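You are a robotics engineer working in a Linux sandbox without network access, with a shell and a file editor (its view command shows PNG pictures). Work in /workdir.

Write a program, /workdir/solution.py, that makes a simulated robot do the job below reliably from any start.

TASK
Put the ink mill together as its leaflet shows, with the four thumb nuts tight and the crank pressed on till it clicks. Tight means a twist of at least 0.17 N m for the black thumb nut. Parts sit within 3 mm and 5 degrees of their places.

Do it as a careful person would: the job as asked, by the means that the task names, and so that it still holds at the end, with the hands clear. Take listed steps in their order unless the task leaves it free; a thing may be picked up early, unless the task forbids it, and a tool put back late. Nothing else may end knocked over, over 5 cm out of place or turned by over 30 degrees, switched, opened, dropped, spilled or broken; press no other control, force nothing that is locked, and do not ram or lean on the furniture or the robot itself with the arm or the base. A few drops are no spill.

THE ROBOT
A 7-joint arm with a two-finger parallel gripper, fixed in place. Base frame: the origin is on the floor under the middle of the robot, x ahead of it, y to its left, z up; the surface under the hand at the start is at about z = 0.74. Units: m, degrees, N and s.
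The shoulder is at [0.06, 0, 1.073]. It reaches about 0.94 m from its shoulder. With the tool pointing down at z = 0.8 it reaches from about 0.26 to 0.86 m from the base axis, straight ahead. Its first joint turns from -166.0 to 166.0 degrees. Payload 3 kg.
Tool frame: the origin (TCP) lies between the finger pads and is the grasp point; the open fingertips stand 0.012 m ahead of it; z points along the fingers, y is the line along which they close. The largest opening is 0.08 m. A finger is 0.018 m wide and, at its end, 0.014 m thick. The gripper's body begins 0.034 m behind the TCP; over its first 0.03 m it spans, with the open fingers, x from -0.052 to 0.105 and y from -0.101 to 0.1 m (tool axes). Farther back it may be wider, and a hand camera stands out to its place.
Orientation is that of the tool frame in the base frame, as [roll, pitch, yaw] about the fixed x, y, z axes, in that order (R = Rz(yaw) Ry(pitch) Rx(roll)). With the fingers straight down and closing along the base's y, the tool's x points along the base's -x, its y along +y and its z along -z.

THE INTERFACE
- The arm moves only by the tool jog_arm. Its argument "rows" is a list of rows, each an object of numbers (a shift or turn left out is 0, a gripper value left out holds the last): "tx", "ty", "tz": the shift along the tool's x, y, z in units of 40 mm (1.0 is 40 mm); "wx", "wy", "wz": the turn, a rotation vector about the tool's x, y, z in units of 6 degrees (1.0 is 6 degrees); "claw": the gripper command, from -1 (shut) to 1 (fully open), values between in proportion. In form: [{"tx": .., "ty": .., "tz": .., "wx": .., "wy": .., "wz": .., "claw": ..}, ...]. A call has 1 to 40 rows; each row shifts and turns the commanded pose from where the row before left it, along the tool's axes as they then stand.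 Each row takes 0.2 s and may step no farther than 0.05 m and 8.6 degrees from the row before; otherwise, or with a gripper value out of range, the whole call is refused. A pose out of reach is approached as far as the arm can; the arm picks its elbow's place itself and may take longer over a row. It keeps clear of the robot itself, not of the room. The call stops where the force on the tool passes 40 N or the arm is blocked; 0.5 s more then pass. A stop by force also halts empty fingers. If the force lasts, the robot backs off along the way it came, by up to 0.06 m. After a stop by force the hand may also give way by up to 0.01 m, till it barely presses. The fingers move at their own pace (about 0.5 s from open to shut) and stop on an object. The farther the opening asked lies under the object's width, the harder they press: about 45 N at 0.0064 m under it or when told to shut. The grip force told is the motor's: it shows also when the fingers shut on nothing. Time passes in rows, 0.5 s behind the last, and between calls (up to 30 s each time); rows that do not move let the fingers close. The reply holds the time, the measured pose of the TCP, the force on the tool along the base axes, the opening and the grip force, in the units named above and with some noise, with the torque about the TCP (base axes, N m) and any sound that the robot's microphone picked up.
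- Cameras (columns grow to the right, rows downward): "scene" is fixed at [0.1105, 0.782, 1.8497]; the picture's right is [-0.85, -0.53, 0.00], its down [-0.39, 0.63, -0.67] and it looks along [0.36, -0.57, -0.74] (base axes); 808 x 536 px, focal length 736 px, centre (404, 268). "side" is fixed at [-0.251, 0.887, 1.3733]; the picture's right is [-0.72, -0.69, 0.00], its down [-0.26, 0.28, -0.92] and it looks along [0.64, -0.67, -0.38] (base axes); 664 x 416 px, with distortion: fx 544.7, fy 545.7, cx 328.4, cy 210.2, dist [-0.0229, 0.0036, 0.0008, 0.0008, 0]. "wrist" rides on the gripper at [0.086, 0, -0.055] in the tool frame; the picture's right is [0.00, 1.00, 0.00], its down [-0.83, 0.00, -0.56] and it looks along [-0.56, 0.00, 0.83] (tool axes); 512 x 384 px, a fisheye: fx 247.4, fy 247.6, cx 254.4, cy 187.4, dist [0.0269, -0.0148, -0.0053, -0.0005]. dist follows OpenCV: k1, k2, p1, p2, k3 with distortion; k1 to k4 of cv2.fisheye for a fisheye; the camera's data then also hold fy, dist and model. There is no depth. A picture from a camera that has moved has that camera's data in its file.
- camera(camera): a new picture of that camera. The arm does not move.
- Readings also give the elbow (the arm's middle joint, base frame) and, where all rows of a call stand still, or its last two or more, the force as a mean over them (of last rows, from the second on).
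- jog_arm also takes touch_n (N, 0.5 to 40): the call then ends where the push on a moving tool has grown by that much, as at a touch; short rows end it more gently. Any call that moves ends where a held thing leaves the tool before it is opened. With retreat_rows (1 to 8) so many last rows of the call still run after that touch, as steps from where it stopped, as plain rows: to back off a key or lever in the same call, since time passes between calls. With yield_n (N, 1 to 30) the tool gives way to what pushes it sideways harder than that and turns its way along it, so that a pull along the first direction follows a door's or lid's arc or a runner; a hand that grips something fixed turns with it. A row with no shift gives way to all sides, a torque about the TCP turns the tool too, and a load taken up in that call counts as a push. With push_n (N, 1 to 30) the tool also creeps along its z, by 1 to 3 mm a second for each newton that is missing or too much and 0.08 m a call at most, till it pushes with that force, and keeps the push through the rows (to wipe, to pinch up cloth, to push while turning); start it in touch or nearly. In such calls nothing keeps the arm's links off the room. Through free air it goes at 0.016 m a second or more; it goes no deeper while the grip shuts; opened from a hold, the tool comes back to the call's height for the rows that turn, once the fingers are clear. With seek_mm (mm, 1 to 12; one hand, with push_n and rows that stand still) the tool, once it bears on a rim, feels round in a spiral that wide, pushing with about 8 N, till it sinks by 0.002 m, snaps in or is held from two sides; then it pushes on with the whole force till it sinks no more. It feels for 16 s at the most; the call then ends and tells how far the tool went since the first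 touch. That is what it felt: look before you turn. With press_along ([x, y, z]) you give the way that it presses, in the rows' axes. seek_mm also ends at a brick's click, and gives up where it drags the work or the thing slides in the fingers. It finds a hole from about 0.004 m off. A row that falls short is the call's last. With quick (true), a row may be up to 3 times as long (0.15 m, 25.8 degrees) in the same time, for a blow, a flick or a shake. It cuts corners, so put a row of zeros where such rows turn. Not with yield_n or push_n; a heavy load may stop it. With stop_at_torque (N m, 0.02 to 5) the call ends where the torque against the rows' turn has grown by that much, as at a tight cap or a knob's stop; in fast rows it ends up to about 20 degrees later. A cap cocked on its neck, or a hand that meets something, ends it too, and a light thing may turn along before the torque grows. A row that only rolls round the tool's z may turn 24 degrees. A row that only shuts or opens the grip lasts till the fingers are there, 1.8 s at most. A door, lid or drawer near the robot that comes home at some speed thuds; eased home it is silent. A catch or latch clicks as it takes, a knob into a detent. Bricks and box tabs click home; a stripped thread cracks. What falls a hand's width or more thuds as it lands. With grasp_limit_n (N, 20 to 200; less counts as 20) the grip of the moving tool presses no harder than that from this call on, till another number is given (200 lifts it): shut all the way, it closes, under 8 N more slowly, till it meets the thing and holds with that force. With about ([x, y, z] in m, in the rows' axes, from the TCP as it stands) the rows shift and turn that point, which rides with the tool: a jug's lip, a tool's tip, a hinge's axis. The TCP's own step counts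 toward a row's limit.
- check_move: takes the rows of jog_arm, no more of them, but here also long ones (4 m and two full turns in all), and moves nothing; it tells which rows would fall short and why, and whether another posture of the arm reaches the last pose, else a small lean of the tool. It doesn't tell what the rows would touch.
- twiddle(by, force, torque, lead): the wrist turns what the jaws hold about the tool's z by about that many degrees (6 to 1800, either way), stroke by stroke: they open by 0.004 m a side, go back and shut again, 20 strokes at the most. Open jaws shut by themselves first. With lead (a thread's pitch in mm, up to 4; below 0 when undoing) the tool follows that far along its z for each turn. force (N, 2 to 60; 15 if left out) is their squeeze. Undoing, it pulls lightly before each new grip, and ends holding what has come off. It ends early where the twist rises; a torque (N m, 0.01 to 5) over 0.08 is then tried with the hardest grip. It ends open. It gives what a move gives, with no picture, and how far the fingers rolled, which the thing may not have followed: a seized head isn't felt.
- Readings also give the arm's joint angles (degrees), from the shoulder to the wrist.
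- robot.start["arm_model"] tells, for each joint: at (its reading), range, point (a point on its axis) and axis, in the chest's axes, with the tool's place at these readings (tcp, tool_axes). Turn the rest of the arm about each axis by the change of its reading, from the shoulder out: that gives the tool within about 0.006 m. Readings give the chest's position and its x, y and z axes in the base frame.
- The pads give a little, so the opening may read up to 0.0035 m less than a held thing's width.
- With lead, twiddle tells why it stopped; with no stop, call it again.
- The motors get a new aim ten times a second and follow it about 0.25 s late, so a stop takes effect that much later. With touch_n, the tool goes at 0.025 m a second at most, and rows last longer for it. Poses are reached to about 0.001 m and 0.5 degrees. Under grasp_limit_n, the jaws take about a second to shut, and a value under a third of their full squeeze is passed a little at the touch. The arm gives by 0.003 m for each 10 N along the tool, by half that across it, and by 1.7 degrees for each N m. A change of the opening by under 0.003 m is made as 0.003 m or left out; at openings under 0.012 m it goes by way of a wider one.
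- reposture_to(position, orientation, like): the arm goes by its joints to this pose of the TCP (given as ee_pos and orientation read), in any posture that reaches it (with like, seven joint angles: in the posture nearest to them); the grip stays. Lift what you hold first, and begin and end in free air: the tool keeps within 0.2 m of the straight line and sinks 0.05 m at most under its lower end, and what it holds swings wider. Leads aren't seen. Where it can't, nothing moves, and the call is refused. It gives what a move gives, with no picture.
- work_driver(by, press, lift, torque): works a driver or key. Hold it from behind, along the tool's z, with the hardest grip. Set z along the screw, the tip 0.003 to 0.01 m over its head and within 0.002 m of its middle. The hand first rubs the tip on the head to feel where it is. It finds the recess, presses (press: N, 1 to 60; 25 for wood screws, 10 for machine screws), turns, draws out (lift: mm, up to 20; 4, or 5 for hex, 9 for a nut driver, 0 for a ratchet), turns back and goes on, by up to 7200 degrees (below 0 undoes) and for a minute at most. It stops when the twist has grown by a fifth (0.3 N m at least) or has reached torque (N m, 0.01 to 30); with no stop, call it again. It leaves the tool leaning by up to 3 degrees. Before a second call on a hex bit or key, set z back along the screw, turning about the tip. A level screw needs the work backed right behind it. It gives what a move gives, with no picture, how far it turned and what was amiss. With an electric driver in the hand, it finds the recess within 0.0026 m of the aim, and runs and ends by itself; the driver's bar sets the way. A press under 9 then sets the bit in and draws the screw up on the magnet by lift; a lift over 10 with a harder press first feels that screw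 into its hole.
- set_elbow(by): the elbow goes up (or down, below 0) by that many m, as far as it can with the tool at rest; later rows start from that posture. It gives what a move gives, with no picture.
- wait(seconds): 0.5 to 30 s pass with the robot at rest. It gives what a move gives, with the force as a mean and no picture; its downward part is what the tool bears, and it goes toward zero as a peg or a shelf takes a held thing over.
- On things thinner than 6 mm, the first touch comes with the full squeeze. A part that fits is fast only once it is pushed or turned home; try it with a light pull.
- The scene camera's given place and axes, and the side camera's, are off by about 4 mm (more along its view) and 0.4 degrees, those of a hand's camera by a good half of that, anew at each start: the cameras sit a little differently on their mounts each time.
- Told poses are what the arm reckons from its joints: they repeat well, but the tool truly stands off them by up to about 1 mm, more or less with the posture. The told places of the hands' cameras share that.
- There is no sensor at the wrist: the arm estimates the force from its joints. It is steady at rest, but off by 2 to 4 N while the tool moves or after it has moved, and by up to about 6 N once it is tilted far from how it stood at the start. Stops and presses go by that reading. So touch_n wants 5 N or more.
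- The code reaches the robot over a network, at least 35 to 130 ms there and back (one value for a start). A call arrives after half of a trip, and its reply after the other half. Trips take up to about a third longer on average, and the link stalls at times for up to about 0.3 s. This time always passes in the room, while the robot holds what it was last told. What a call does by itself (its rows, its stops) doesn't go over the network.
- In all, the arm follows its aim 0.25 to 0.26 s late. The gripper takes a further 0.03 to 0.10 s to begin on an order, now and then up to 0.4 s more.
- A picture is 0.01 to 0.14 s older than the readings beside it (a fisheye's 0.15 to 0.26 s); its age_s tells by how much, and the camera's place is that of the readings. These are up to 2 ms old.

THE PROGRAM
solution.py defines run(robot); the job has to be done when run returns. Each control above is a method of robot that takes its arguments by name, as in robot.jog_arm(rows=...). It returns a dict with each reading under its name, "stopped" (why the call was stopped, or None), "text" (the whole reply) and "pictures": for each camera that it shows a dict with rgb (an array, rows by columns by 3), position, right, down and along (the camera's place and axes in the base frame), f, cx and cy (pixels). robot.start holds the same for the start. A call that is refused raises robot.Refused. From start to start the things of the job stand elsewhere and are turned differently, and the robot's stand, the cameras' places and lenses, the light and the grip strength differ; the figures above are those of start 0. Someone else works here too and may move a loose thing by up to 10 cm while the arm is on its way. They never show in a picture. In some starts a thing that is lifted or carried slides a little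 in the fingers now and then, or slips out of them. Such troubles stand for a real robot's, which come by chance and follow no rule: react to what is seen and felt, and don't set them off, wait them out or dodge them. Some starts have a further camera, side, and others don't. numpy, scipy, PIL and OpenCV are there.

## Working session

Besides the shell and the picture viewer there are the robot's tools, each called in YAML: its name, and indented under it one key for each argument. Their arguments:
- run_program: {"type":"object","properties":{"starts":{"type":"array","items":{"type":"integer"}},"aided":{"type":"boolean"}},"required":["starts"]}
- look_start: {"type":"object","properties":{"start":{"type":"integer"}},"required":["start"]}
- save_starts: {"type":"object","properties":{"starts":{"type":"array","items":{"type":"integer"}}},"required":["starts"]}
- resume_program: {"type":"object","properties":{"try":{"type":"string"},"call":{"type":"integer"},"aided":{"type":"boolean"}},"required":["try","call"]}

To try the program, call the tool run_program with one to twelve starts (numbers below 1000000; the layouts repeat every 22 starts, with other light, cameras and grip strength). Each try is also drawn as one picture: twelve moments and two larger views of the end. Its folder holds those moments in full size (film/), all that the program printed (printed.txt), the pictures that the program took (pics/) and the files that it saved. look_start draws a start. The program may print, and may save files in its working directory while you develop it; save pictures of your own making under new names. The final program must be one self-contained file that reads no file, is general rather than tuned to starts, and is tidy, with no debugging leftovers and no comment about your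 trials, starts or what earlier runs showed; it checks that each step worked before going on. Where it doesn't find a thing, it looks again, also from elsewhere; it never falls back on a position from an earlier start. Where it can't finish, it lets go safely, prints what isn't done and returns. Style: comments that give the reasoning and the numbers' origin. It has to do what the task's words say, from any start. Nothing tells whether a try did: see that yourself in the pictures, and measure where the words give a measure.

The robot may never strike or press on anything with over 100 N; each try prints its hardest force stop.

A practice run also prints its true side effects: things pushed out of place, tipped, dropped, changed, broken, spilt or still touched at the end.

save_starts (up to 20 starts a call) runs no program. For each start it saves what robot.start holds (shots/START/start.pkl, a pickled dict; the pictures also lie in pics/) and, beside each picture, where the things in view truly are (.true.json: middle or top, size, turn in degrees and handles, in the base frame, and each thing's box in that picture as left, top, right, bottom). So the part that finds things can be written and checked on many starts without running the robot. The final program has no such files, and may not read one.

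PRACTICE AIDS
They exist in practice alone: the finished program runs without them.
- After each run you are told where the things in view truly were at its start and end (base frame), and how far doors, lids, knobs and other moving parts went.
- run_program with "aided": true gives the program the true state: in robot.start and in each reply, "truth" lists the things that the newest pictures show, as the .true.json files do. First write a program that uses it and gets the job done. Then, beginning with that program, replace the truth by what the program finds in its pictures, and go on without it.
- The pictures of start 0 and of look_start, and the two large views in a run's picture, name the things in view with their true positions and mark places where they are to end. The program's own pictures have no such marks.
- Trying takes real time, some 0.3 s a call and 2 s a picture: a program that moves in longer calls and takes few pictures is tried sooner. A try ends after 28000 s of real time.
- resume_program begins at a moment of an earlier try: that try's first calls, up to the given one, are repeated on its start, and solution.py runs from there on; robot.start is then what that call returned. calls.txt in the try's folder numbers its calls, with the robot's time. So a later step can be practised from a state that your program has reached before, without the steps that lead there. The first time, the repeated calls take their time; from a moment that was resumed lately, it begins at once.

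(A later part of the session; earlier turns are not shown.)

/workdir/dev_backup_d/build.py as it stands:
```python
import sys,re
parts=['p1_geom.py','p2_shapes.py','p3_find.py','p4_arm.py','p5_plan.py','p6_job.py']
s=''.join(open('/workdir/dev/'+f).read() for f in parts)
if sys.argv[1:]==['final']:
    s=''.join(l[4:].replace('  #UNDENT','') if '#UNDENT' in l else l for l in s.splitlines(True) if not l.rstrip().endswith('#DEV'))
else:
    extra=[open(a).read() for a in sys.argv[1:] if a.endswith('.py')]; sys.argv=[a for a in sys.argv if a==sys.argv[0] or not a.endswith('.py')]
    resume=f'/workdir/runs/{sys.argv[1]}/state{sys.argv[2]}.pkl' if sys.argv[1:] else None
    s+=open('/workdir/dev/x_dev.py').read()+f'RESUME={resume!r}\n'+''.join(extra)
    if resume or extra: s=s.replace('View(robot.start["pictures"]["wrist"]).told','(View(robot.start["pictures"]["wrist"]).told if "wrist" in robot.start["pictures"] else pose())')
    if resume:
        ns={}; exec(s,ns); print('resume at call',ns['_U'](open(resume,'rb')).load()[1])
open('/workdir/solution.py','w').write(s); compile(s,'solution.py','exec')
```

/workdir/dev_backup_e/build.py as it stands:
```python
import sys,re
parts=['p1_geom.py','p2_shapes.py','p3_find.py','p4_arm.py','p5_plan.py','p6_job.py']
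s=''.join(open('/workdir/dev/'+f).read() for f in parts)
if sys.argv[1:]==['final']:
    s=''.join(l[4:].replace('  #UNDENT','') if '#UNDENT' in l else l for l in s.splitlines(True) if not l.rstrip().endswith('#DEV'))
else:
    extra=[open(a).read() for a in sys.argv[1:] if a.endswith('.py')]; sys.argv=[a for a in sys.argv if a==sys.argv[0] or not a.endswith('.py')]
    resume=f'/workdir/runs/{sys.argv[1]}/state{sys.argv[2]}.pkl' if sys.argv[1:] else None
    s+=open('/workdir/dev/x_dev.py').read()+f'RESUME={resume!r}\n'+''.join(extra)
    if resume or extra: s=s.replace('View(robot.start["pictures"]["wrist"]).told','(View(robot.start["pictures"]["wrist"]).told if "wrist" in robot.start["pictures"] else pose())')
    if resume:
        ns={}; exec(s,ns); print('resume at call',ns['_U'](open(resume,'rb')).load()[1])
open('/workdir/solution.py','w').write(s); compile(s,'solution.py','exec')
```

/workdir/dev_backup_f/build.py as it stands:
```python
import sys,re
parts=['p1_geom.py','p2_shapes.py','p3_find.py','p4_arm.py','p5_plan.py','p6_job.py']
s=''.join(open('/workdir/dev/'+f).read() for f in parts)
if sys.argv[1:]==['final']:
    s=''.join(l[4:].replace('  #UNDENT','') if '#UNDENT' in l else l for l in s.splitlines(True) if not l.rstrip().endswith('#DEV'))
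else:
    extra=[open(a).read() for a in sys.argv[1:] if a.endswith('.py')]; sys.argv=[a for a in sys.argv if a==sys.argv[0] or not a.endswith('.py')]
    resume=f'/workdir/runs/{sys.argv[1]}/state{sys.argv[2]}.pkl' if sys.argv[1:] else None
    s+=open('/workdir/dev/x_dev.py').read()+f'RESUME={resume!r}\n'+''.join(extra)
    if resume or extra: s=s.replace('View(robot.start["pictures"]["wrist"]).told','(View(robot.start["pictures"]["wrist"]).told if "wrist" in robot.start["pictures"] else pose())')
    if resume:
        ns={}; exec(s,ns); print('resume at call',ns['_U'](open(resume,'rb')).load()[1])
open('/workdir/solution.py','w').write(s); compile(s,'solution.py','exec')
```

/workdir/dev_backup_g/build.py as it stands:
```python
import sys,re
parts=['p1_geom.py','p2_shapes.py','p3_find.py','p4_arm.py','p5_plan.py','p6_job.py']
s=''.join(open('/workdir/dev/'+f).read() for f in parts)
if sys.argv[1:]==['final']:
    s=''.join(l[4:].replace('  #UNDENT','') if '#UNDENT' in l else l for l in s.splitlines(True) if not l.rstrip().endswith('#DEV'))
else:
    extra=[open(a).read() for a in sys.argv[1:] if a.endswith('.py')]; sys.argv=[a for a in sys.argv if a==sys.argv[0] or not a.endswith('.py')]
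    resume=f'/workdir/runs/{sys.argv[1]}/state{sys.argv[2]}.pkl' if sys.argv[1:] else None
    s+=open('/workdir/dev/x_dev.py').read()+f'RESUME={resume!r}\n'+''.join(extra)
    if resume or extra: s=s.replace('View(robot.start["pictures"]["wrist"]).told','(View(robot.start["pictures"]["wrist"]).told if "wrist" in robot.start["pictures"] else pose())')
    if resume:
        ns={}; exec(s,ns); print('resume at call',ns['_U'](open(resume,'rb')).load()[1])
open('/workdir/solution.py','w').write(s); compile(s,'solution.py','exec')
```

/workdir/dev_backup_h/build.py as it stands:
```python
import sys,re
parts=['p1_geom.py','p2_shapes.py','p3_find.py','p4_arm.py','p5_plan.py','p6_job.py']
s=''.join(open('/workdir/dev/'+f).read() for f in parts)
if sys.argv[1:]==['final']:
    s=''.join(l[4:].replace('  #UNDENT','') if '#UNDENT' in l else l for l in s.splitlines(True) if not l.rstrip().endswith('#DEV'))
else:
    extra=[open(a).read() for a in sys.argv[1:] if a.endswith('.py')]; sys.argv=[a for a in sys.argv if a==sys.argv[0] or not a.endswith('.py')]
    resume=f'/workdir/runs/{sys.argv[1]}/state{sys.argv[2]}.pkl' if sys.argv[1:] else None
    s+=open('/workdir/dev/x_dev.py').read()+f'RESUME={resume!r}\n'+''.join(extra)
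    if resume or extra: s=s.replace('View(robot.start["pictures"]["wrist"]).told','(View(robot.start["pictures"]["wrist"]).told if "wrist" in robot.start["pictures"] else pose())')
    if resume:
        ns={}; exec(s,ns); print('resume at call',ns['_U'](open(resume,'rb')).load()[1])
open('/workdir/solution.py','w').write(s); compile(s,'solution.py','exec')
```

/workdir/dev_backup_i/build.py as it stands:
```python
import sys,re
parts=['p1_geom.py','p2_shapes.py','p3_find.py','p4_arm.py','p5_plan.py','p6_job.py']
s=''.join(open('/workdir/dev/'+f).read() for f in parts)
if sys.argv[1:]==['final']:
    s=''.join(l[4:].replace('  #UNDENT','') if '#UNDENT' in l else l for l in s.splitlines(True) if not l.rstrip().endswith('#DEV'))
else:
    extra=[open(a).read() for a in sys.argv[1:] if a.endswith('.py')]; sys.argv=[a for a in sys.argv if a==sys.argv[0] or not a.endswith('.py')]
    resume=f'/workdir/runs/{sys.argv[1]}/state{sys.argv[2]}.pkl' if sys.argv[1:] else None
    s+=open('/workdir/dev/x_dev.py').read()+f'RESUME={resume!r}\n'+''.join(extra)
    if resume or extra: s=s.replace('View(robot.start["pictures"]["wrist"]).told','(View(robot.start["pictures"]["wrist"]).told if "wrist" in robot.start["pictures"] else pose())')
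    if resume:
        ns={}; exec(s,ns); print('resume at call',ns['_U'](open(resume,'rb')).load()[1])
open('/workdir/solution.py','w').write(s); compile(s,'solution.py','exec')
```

```bash
cd /workdir/dev; python build.py final; cd ..; wc -l solution.py; awk 'length>100{print FILENAME": "FNR}' solution.py; grep -n -i -E 'DEV|note\(|sketch|open\(|pickle|truth|start [0-9]|trial|earlier|debug|TODO' solution.py; python -m pyflakes solution.py 2>&1 | head; sed -n 1,600p solution.py
```

```text
2361 solution.py
python3.13: No module named pyflakes
"""Puts the ink mill together as its leaflet shows.

The frame is screwed to the table. It is found first, serves to calibrate the hand's
camera, and all seats are reckoned from it. Each part has a model of its shape. Colours
tell where a part may lie; fitting the model's edges to a close picture tells its pose
to about a millimetre: on the table, in the jaws and in its seat.

For each seat in turn the program plans a grip that suits both the part and the seat,
looks again right before it grips, measures how the part sits in the jaws, goes in by
feel and inspects the result. A part that has been moved or has slipped is sought anew,
and one that lies or is held badly is first put down on a free spot for a better grip.

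Units are m, degrees and N unless said otherwise. Poses are 4 x 4 matrices in the base frame.
"""

import contextlib
import dataclasses
import functools
import itertools

import cv2
import numpy as np
from scipy.spatial import ConvexHull, cKDTree
from scipy.spatial.transform import Rotation

MM = 0.001
EX, EY, EZ = np.eye(3)


# ---------------------------------------------------------------- poses

def unit(v):
    v = np.asarray(v, float)
    return v / np.sqrt((v * v).sum(-1, keepdims=True) + 1e-24)


def cross(a, b):
    """As np.cross, which is slow for single vectors."""
    return np.array([a[1] * b[2] - a[2] * b[1],
                     a[2] * b[0] - a[0] * b[2],
                     a[0] * b[1] - a[1] * b[0]])


def pose(p=(0, 0, 0), R=None):
    T = np.eye(4)
    T[:3, 3] = p
    if R is not None:
        T[:3, :3] = R
    return T


def shift(x=0.0, y=0.0, z=0.0):
    return pose((x, y, z))


def raised(T, height):
    return shift(z=height) @ T


def turn(axis, degrees):
    return pose(R=Rotation.from_rotvec(unit(axis) * degrees, degrees=True).as_matrix())


def about(point, R):
    """The turn R, made about a point instead of the origin."""
    return pose(point) @ R @ pose(-point)


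def inv(T):
    return pose(-T[:3, :3].T @ T[:3, 3], T[:3, :3].T)


def apply(T, points):
    return np.asarray(points, float) @ T[:3, :3].T + T[:3, 3]


def motion(x):
    """The pose given by six numbers: a shift (m) and a rotation vector (rad)."""
    return pose(x[:3], Rotation.from_rotvec(x[3:6]).as_matrix())


def numbers(T):
    """The inverse of `motion`."""
    return np.r_[T[:3, 3], Rotation.from_matrix(T[:3, :3]).as_rotvec()]


def gap(A, B):
    """How far two poses lie apart, in m and in degrees."""
    x = numbers(inv(A) @ B)
    return np.linalg.norm(x[:3]), np.degrees(np.linalg.norm(x[3:]))


def alike(A, B, metres, degrees):
    return bool(np.all(np.array(gap(A, B)) < (metres, degrees)))


def angle(a, b):
    return np.degrees(np.arccos(np.clip(unit(a) @ unit(b), -1, 1)))


def heading(v):
    return np.degrees(np.arctan2(v[1], v[0]))


def across(v):
    """Two unit vectors square to v and to each other."""
    a = unit(cross(v, EZ if abs(unit(v)[2]) < 0.9 else EX))
    return a, cross(unit(v), a)


# ---------------------------------------------------------------- shapes

class Shape:
    """A rigid thing: convex solids, and the edges by which a camera knows it.

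    It is built from measures in mm and kept in m. What is added takes the
    `colour` and the `lip` that are set then. A lip is a rounded edge round the
    z axis, which shows only where one of its two faces is turned from the eye:
    1 if they face up and outward, -1 if up and inward, or down and outward.
    """

    def __init__(self, spacing=1.5, colour=None):
        self.spacing, self.colour, self.lip = spacing * MM, colour, 0
        self.solids, self.colours, self.rods, self._edges = [], [], [], []

    def hull(self, corners):
        """Adds a convex solid without edges."""
        corners = np.array(corners, float) * MM
        planes = ConvexHull(corners).equations
        planes = planes[np.sort(np.unique(planes.round(7), axis=0, return_index=True)[1])]
        self.solids.append((corners, planes))
        self.colours.append(self.colour)

    def line(self, a, b, crease=False):
        """Adds a straight edge. A crease counts only where no flush solid adjoins it."""
        a, b = np.array(a, float) * MM, np.array(b, float) * MM
        n = max(1, int(np.linalg.norm(b - a) / self.spacing + 0.3))
        points = a + np.outer((np.arange(n) + 0.5) / n, b - a)
        self._edges.append((points, np.tile(unit(b - a), (n, 1)), [crease] * n, [self.lip] * n))

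    def arc(self, centre, u, v, radius, start=0, end=360):
        """Adds a round edge in the plane of u and v."""
        n = max(2, int(np.radians(end - start) * radius * MM / min(self.spacing, MM) + 0.3))
        a = np.radians(start + (end - start) * (np.arange(n) + 0.5) / n)[:, None]
        points = (np.array(centre) + radius * (np.cos(a) * u + np.sin(a) * v)) * MM
        self._edges.append((points, np.cos(a) * v - np.sin(a) * u, [False] * n, [self.lip] * n))

    def box(self, x, y, z, edges=True):
        """Adds a box, given by its range along each axis."""
        corners = np.array(list(itertools.product(x, y, z)), float)
        self.hull(corners)
        for i, j in itertools.combinations(range(8), 2):
            if edges and i ^ j in (1, 2, 4):
                self.line(corners[i], corners[j], crease=True)

    def rod(self, a, b, ra, rb=None, rims=(0, 1)):
        """Adds a cylinder or cone from a to b; `rims` are the ends that show as edges."""
        a, b, rb = np.array(a, float), np.array(b, float), ra if rb is None else rb
        u, v = across(b - a)
        ring = np.array([np.cos(t) * u + np.sin(t) * v for t in np.arange(16) * np.pi / 8])
        self.hull(np.r_[a + ra * ring, b + rb * ring])
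        self.rods.append((a * MM, b * MM, ra * MM, rb * MM))
        for k in rims:
            self.arc((a, b)[k], u, v, (ra, rb)[k])

    def done(self):
        """Finishes the shape. Seams between flush boxes are no edges and are dropped."""
        self.corners = np.concatenate([c for c, _ in self.solids])
        self.centres = np.array([c.mean(0) for c, _ in self.solids])
        self.radii = np.array([np.linalg.norm(c - c.mean(0), axis=1).max() for c, _ in self.solids])
        self.middle = (self.corners.min(0) + self.corners.max(0)) / 2
        self.radius = np.linalg.norm(self.corners - self.middle, axis=1).max()
        if self._edges:
            points, tangents, crease, lip = (np.concatenate(a) for a in zip(*self._edges))
            u, v = np.roll(tangents, 1, axis=1), np.roll(tangents, 2, axis=1)
            filled = sum(self.depth(points + 0.2 * MM * (i * u + j * v)) > 0
                         for i in (-1, 1) for j in (-1, 1))
            keep = ~crease | (filled % 2 == 1)
            walls = np.cross(tangents, EZ)
            walls *= (lip * np.sign(np.sum(walls * points, axis=1)))[:, None]
            self.points, self.tangents, self.walls = points[keep], tangents[keep], walls[keep]
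        return self

    def skin(self, spacing):
        """Points spread over the surface, their outward normals and their colours."""
        rng = np.random.default_rng(0)
        found = []
        for (corners, _), colour in zip(self.solids, self.colours):
            hull = ConvexHull(corners)
            faces = corners[hull.simplices]
            area = np.linalg.norm(np.cross(*(faces[:, 1:] - faces[:, :1]).swapaxes(0, 1)), axis=1)
            n = int(area.sum() / 2 / spacing ** 2) + 1
            pick = np.searchsorted(np.cumsum(area), (np.arange(n) + 0.5) / n * area.sum())
            points = np.einsum("ni,nij->nj", rng.dirichlet(np.ones(3), n), faces[pick])
            found.append((points, hull.equations[pick, :3], np.full(n, colour, object)))
        points, normals, colours = (np.concatenate(a) for a in zip(*found))
        outer = self.depth(points + 0.3 * MM * normals) < 0
        return points[outer], normals[outer], colours[outer]

    def depth(self, points):
        """How deep points lie inside; below zero, how far outside at least."""
        return np.max([-(p[:, :3] @ points.T + p[:, 3:]).max(0) for _, p in self.solids], axis=0)

    def hides(self, points, eye, grow=-0.12 * MM):
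        """Which points the shape, grown by a margin, hides from the eye.

        By default it is shrunk by a hair, so that it doesn't hide its own surface.
        """
        hidden = np.zeros(len(points), bool)
        rays, to = points - eye, self.centres - eye
        ahead = np.maximum(unit(rays) @ to.T, 0)
        near = (to * to).sum(1) - ahead ** 2 < (self.radii + 2 * abs(grow)) ** 2
        for k in np.flatnonzero(near.any(0)):
            some, planes = np.flatnonzero(near[:, k]), self.solids[k][1]
            rate = planes[:, :3] @ rays[some].T + 1e-15
            t = (grow - planes[:, :3] @ eye - planes[:, 3])[:, None] / rate
            enter, leave = np.where(rate < 0, t, 0).max(0), np.where(rate < 0, 1, t).min(0)
            hidden[some] |= np.maximum(enter, 0) < np.minimum(leave, 1)
        return hidden

    def outline(self, eye):
        """Points and tangents of all edges, with the lips and rods' flanks as the eye sees them."""
        sight = eye - self.points
        sharp = np.sum(self.walls * sight, axis=1) * sight[:, 2] <= 0
        points, tangents = [self.points[sharp]], [self.tangents[sharp]]
        for a, b, ra, rb in self.rods:
            length, axis = np.linalg.norm(b - a), unit(b - a)
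            along = (eye - a) @ axis
            away = eye - a - along * axis
            cos = np.clip((ra + (rb - ra) * along / length) / np.linalg.norm(away), -1, 1)
            n = max(1, int(length / self.spacing + 0.3))
            for side in (-1, 1):
                out = cos * unit(away) + side * np.sqrt(1 - cos ** 2) * cross(axis, unit(away))
                first, last = a + ra * out, b + rb * out
                points.append(first + np.outer((np.arange(n) + 0.5) / n, last - first))
                tangents.append(np.tile(unit(last - first), (n, 1)))
        return np.concatenate(points), np.concatenate(tangents)


# ---------------------------------------------------------------- pictures

class View:
    """A picture with its camera.

    `mount` corrects the camera's told place; `tint` is its colour cast, if that is known.
    """

    def __init__(self, picture, mount=np.eye(4), tint=None):
        self.rgb, self.tint = np.ascontiguousarray(picture["rgb"]), tint
        axes = np.array([picture["right"], picture["down"], picture["along"]], float).T
        self.told = pose(picture["position"], Rotation.from_matrix(axes).as_matrix())
        self.T = self.told @ mount
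        self.focal = np.array([picture["f"], picture.get("fy", picture["f"])])
        self.centre = np.array([picture["cx"], picture["cy"]])
        self.fisheye = picture.get("model") == "fisheye"
        self.dist = np.array(picture.get("dist", np.zeros(5)), float)
        self.size = np.array(self.rgb.shape[1::-1])
        self.cover = []  # posed shapes that stand in this view's way
        self.smooth = cv2.GaussianBlur(self.rgb.astype(np.float32), (0, 0), 0.6)

    @property
    def eye(self):
        return self.T[:3, 3]

    def grid(self, step=1):
        return np.mgrid[0:self.size[0]:step, 0:self.size[1]:step].T

    def _stretch(self, t):
        """OpenCV's fisheye model, at t radians off the axis."""
        k = self.dist
        return 1 + t ** 2 * (k[0] + t ** 2 * (k[1] + t ** 2 * (k[2] + t ** 2 * k[3])))

    def pixels(self, q):
        """Pixels of points that are given in the camera's axes."""
        if self.fisheye:
            r = np.maximum(np.hypot(q[..., 0], q[..., 1]), 1e-12)
            t = np.minimum(np.arctan2(r, q[..., 2]), 1.4)
            xy = q[..., :2] * (t * self._stretch(t) / r)[..., None]
        else:  # the tangential terms are under half a pixel and are left out
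            xy = q[..., :2] / np.maximum(q[..., 2:], 1e-6)
            r2 = np.minimum(np.sum(xy ** 2, axis=-1, keepdims=True), 2)
            xy = xy * (1 + r2 * (self.dist[0] + r2 * self.dist[1]))
        return xy * self.focal + self.centre

    def project(self, points):
        return self.pixels(apply(inv(self.T), points))

    def rays(self, pixels):
        """The lines of sight through these pixels; the distortion is undone by iteration."""
        xy = (np.asarray(pixels, float) - self.centre) / self.focal
        bent = np.maximum(np.linalg.norm(xy, axis=-1, keepdims=True), 1e-9)
        t = bent
        for _ in range(8):
            t = bent / (self._stretch(t) if self.fisheye
                        else 1 + t ** 2 * (self.dist[0] + t ** 2 * self.dist[1]))
        t = t if self.fisheye else np.arctan(t)
        return np.concatenate([xy / bent * np.sin(t), np.cos(t)], axis=-1) @ self.T[:3, :3].T

    def on_level(self, pixels, z):
        """The points at height z that these pixels show."""
        rays = self.rays(pixels)
        return self.eye + rays * (z - self.eye[2]) / np.minimum(rays[..., 2:], -1e-3)

    def inside(self, pixels, margin=3):
        ok = np.all((pixels > margin) & (pixels < self.size - 1 - margin), axis=-1)
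        if self.fisheye:  # its picture fades to black outside a circle
            ok &= np.linalg.norm(pixels - self.centre, axis=-1) < 1.03 * self.focal[0] - margin
        return ok

    def sample(self, pixels, image=None):
        """Colours (or another image's values) between the pixels."""
        image = self.smooth if image is None else image
        flat = np.asarray(pixels, np.float32).reshape(-1, 2)
        padded = np.zeros((len(flat) // 1024 + 1, 1024, 2), np.float32)  # remap takes no long rows
        padded.reshape(-1, 2)[:len(flat)] = flat
        out = cv2.remap(image, padded, None, cv2.INTER_CUBIC, borderMode=cv2.BORDER_REPLICATE)
        return out.reshape((-1,) + image.shape[2:])[:len(flat)].reshape(
            np.shape(pixels)[:-1] + image.shape[2:])


def covered(view, points, cover, grow=0.0):
    """Which points lie behind one of the posed shapes in `cover`."""
    hidden = np.zeros(len(points), bool)
    if cover and len(points):
        to = np.array([apply(T, shape.middle) for shape, T in cover]) - view.eye
        off = (to * to).sum(1) - np.maximum(unit(points - view.eye) @ to.T, 0).max(0) ** 2
        for (shape, T), miss in zip(cover, off):
            if miss < (shape.radius + 2 * abs(grow)) ** 2:
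                back = inv(T)
                hidden |= shape.hides(apply(back, points), apply(back, view.eye), grow)
    return hidden


class Edges:
    """The visible edges of a posed shape, matched to the edges in a picture.

    Each edge point looks along its normal for a steep change of colour, up to
    `reach` pixels away. With a long reach the points first agree on one shift
    of the whole outline, so that each doesn't run to an edge of its own.
    """

    def __init__(self, view, shape, T, reach, cover=()):
        eye = apply(inv(T), view.eye)
        points, tangents = shape.outline(eye)
        world = apply(T, points)
        at = view.project(world)
        keep = np.flatnonzero(view.inside(at, 4))
        keep = keep[~shape.hides(points[keep], eye)]
        keep = keep[~covered(view, world[keep], cover, 0.7 * MM)]
        way = view.project(apply(T, points[keep] + 1e-4 * tangents[keep])) - at[keep]
        self.view, self.index, self.points = view, keep, points[keep]
        at, along = at[keep], unit(way)
        self.normals = along[:, ::-1] * [1, -1]

        # The change of colour along each normal, in half pixels, as a mean of three lines.
        steps = np.arange(-reach - 1, reach + 1.01, 0.5)
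        line = at[:, None] + steps[:, None] * self.normals[:, None]
        profile = np.mean([view.sample(line + s * along[:, None]) for s in (-1.5, 0, 1.5)], axis=0)
        slope = np.linalg.norm(profile[:, 2:] - profile[:, :-2], axis=2)
        steps = steps[2:-2]
        left, mid, right = slope[:, :-2], slope[:, 1:-1], slope[:, 2:]
        expected, width = np.zeros((len(at), 1)), 0.6 * reach
        if reach > 4 and len(at):
            shifts = np.mgrid[-reach:reach + 1, -reach:reach + 1].reshape(2, -1)
            shifts = shifts[:, np.hypot(*shifts) <= reach]
            some = slice(None, None, len(at) // 400 + 1)
            votes = cv2.GaussianBlur(mid[some] / (mid[some] + 20), (7, 1), 0.15 * reach)
            column = np.rint(2 * (self.normals[some] @ shifts + reach - 0.5)).astype(int)
            votes = np.take_along_axis(votes, column.clip(0, len(steps) - 1), axis=1).sum(0)
            agreed = shifts[:, np.argmax(votes * (1 - 0.08 * (np.hypot(*shifts) / reach) ** 2))]
            expected, width = (self.normals @ agreed)[:, None], 0.35 * reach

        # A steep peak near the expected place wins; a parabola puts it between the samples.
        merit = np.where((mid > left) & (mid >= right), np.sqrt(mid), 0)
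        merit = merit * np.exp(-0.5 * ((steps - expected) / width) ** 2)
        best = (np.arange(len(at)), merit.argmax(1))
        bend = np.minimum(left[best] - 2 * mid[best] + right[best], -1e-6)
        self.offset = steps[best[1]] + np.clip(0.25 * (left[best] - right[best]) / bend, -0.3, 0.3)
        self.found = at + self.offset[:, None] * self.normals
        self.strength = np.where(merit[best] > 0, mid[best], 0)

        # Grain gives slopes of about 4. An edge seen end-on tells little, and
        # two edges that lie nearer together than the blur pull at each other.
        self.weight = self.strength ** 2 / (self.strength ** 2 + 8.0 ** 2)
        scale = 1e-4 * view.focal[0] / np.linalg.norm(world[keep] - view.eye, axis=1)
        self.share = np.minimum(np.linalg.norm(way, axis=1) / scale, 1)
        if len(at):
            i, j = cKDTree(at).query_pairs(4.0, output_type="ndarray").T
            apart = np.abs(np.sum((at[i] - at[j]) * self.normals[i], axis=1))
            crowded = (apart > 0.6) & (apart < 3) & (np.abs(np.sum(along[i] * along[j], 1)) > 0.8)
            self.share[np.unique(np.r_[i[crowded], j[crowded]])] *= 0.15
        self.weight *= self.share

    def misses(self, T, camera=None, points=None):
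        """Pixels by which the edges of the shape at T miss those found."""
        camera = self.view.T if camera is None else camera
        at = self.view.pixels(apply(inv(camera) @ T, self.points if points is None else points))
        return np.sum((at - self.found) * self.normals, axis=1)

    def support(self, T):
        """The share of the edges that the picture bears out: to a pixel, and above its grain."""
        hit = (np.abs(self.misses(T)) < 1.0) & (self.strength > 6)
        return np.sum(self.share * hit) / max(np.sum(self.share), 1e-9)


def solve(misses, weight, x, spread, scale, rounds=4):
    """Robust least squares. `spread` is how far each unknown is expected from zero.

    Misses far over `scale` count for little. Neighbouring edge points share
    their errors, so each is taken as good to one pixel only.
    """
    x, spread = np.array(x, float), np.asarray(spread, float)
    r = misses(x)
    J = np.array([(misses(x + 1e-6 * e) - r) / 1e-6 for e in np.eye(len(x))]).T
    for _ in range(rounds):
        w = weight / (1 + (r / scale) ** 2) ** 2
        step = -np.linalg.solve(J.T @ (w[:, None] * J) + np.diag(spread ** -2),
                                J.T @ (w * r) + x / spread ** 2)
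        x, r = x + step, r + J @ step
    return x


# ---------------------------------------------------------------- the mill
# Measures are in mm, taken from close pictures of the parts. The mill's axes:
# x from the dish to the back, y toward the gears, z up; the origin lies on the
# table amid the four studs. Each part is drawn turned as it sits in the mill.

WALL_Y, STUD_X, PITCH = 54, 66, 37  # the walls' middles, the studs, slot to slot
BASE_TOP, SLOT_FLOOR, WALL_TOP, STUD_TOP = 12, 46, 68, 89
AXLE_Z, BAR_HEIGHT, GUARD_Y, NUT_BOSS = 61.7, 12, 78, 6
BAR_TOP = WALL_TOP + BAR_HEIGHT
SIDES = (-1, 1)


def span(side, a, b):
    """The range from a to b, mirrored to that side."""
    return sorted((side * a, side * b))


def frame_shape():
    """A base with two slotted walls, four studs for the nuts and two pegs for the guard."""
    s = Shape(2.0, "green")
    base, floor, top = BASE_TOP - 2, SLOT_FLOOR - 1, WALL_TOP - 1  # rounded edges look lower
    s.box((-81.5, 81.5), (-65.6, 91.3), (0, base))
    for k in SIDES:
        wall = span(k, WALL_Y - 3.9, WALL_Y + 3.9)
        s.box((-57.4, 57.4), wall, (base, floor))
        for j in SIDES:
            s.box(span(j, 9.4, PITCH - 9.4), wall, (floor, top))
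            s.box(span(j, PITCH + 9.4, 57.4), wall, (floor, top))
            s.box(span(j, 57.4, 74.6), span(k, WALL_Y - 6.7, WALL_Y + 6.7), (base, top))
    s.colour = None
    for k in SIDES:
        s.rod((k * STUD_X, GUARD_Y, base), (k * STUD_X, GUARD_Y, 30.5), 2, rims=(1,))
        for j in SIDES:
            s.rod((j * STUD_X, k * WALL_Y, top), (j * STUD_X, k * WALL_Y, STUD_TOP - 1), 2.9)
            s.arc((j * 75, k * 30, 11.2), EX, EY, 3.8)  # the heads of the screws in the base
    return s.done()


def dish_shape():
    """A tray with rounded corners. Its edges are the rim's two lips and the foot."""
    s = Shape(1.5, "blue")
    for s.lip, x, y, r, z in ((1, 26.9, 39.5, 8.6, 15.2), (-1, 24.3, 36.9, 5.8, 14.8),
                              (-1, 26.5, 39, 7.9, 1.8)):
        for j in SIDES:
            s.line((j * x, r - y, z), (j * x, y - r, z))
            s.line((r - x, j * y, z), (x - r, j * y, z))
            for k in SIDES:
                s.arc((j * (x - r), k * (y - r), z), j * EX, k * EY, r, 0, 90)
    s.hull([(j * (x - a), k * (y - b), z) for j in SIDES for k in SIDES
            for x, y, z in ((26.9, 39.5, 14.8), (26.2, 38.7, 0))
            for a, b in ((0, 8), (2.4, 2.4), (8, 0))])
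    return s.done()


def block_shape():
    """An open bearing for the axle, with cheeks that reach round the wall."""
    s = Shape(1.0, "brass")
    s.box((-6.5, 6.5), (-7.4, 7.4), (0, 10.7), edges=False)
    for j in SIDES:
        s.box(span(j, 6.5, 8.7), (-7.4, 7.4), (1.4, 22))  # the lower edges are chamfered
        s.line((-6.5, j * 7.4, 0), (6.5, j * 7.4, 0))
        s.arc((0, j * 7.4, 16.3), EX, EZ, 5.3, 180, 360)
        for k in SIDES:
            s.box(span(j, 8.7, 12.9), span(k, 4.4, 7.4), (0.9, 22))
    return s.done()


def roller_shape(drive):
    """Drum, gear, axle and collars; the drive roller also has a stub for the crank."""
    s = Shape(1.5, "dull" if drive else "white")
    s.rod((0, -27.5, 0), (0, 27.5, 0), 18.2)
    s.colour = "brown"
    s.rod((0, 72.2, 0), (0, 80.2, 0), 18.4)
    s.colour = None
    s.rod((0, -68, 0), (0, 72.2, 0), 4.9, rims=(0,))
    for k in SIDES:
        s.rod((0, k * 42.1, 0), (0, k * 44.6, 0), 8)
    if drive:
        s.rod((0, -83, 0), (0, -68, 0), 3.8, rims=(0,))
    return s.done()


def bar_shape():
    """A bar with two holes for the studs and two pins for the hopper."""
    s = Shape(2.0, "shiny")
    s.box((-75, 75), (-6.8, 6.8), (0, BAR_HEIGHT + 0.2))
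    s.colour, s.spacing = None, 0.7 * MM  # only the pins and the holes tell which side is up
    for k in SIDES:
        s.arc((k * STUD_X, 0, BAR_HEIGHT + 0.2), EX, EY, 3.45)
        s.rod((k * PITCH / 2, 0, BAR_HEIGHT), (k * PITCH / 2, 0, 22), 2.3, rims=(0,))
    return s.done()


def nut_shape():
    """A knurled head on a brass boss."""
    s = Shape(1.0, "black")
    s.rod((0, 0, NUT_BOSS), (0, 0, 16), 11.7)
    s.arc((0, 0, 16), EX, EY, 3.3)
    s.colour = "brass"
    s.rod((0, 0, 0), (0, 0, NUT_BOSS), 6, rims=(0,))
    return s.done()


def hopper_shape():
    """A funnel on a strap with two holes."""
    s = Shape(1.5, "copper")
    s.box((-12.9, 12.9), (-60.8, 60.8), (0, 2.8))
    s.rod((0, 0, 2.8), (0, 0, 21.5), 9.8, 21.9, rims=())
    s.rod((0, 0, 21.5), (0, 0, 35.5), 21.9, rims=())
    for k in SIDES:
        s.arc((0, k * WALL_Y, 2.8), EX, EY, 2.9)
    for s.lip, r, z in ((0, 20.2, 35.9), (1, 22.1, 35.6)):
        s.arc((0, 0, z), EX, EY, r)
    return s.done()


def guard_shape():
    """Two legs, a roof and a face plate, which is on the side away from the gears."""
    s = Shape(2.0, "red")
    s.box((-59.5, 59.5), (-7.9, 7.9), (71.5, 75))
    s.box((-59.5, 59.5), (5.2, 7.9), (24.3, 71.5))
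    for k in SIDES:
        s.box(span(k, 59.5, 72.9), (-7.9, 7.9), (0, 75))
    return s.done()


def crank_shape():
    """Handle, hub and arm. The origin is the mouth of the bore."""
    s = Shape(1.0, "brown")
    s.rod((0, -5.5, -39.6), (0, -34.6, -39.6), 6.2, 7.7, rims=())
    s.rod((0, -34.6, -39.6), (0, -39.6, -39.6), 7.7, 5.5, rims=(1,))
    s.colour = "steel"
    s.rod((0, 0, 0), (0, -18.8, 0), 8.9)
    s.arc((0, 0, 0), EX, EZ, 4.5)
    s.box((-6.5, 6.5), (-5.5, 0), (-46.2, -7.5))
    return s.done()


def leaflet_shape():
    """An A3 card that leans back by 30 degrees; the origin is the middle of its foot."""
    s = Shape(8.0, "white")
    face = [(0, -210, 4), (0, 210, 4), (150, 210, 267), (150, -210, 267)]
    s.hull(face + [(x, k * 210, 0) for x in (0, 170) for k in SIDES])
    for i in range(4):
        s.line(face[i], face[i - 1])
    return s.done()


@functools.lru_cache(maxsize=None)
def hand_shape(opening, whole=True):
    """The hand in the tool's axes, or only as much of it as its own camera sees.

    The measures are the task's, filled in from the fixed cameras' pictures.
    """
    s, pad = Shape(), opening / MM / 2
    for k in SIDES:
        s.box((-9, 9), span(k, pad, pad + 14.5), (-7, 12), edges=False)
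        s.hull([(j * x, k * (pad + y), z) for j in SIDES for x, y, z in (
            (9, 5, -7), (9, 14.5, -7), (10.5, 26, -23), (10.5, 26, -36), (10.5, 8, -36))])
    s.hull([(j * x, k * y, z) for j in SIDES for k in SIDES
            for x, y, z in ((19, 103, -35), (22, 103, -100), (32 if whole else 22, 15, -100))])
    if whole:
        s.box((-53, -20), (-18, 18), (-82, -42), edges=False)
        s.hull([(x, k * 17, z) for k in SIDES  # the camera on its bracket
                for x, z in ((20, -85), (20, -98), (90, -82), (110, -63), (95, -43), (74, -58))])
        s.box((-46, 46), (-100, 100), (-145, -100), edges=False)
        s.rod((0, 0, -145), (0, 0, -300), 58, rims=())
    return s.done()


# ---------------------------------------------------------------- finding things

TABLE_Z = 0.74  # by the task, as is the shoulder's place
SHOULDER = np.array([0.06, 0.0, 1.073])

# Hue (degrees), saturation and brightness of each colour, as ranges, after the
# picture has been divided by the colour of the table around it. That takes out
# the light and the camera's cast. The ranges span a part's lit and shaded faces.
```

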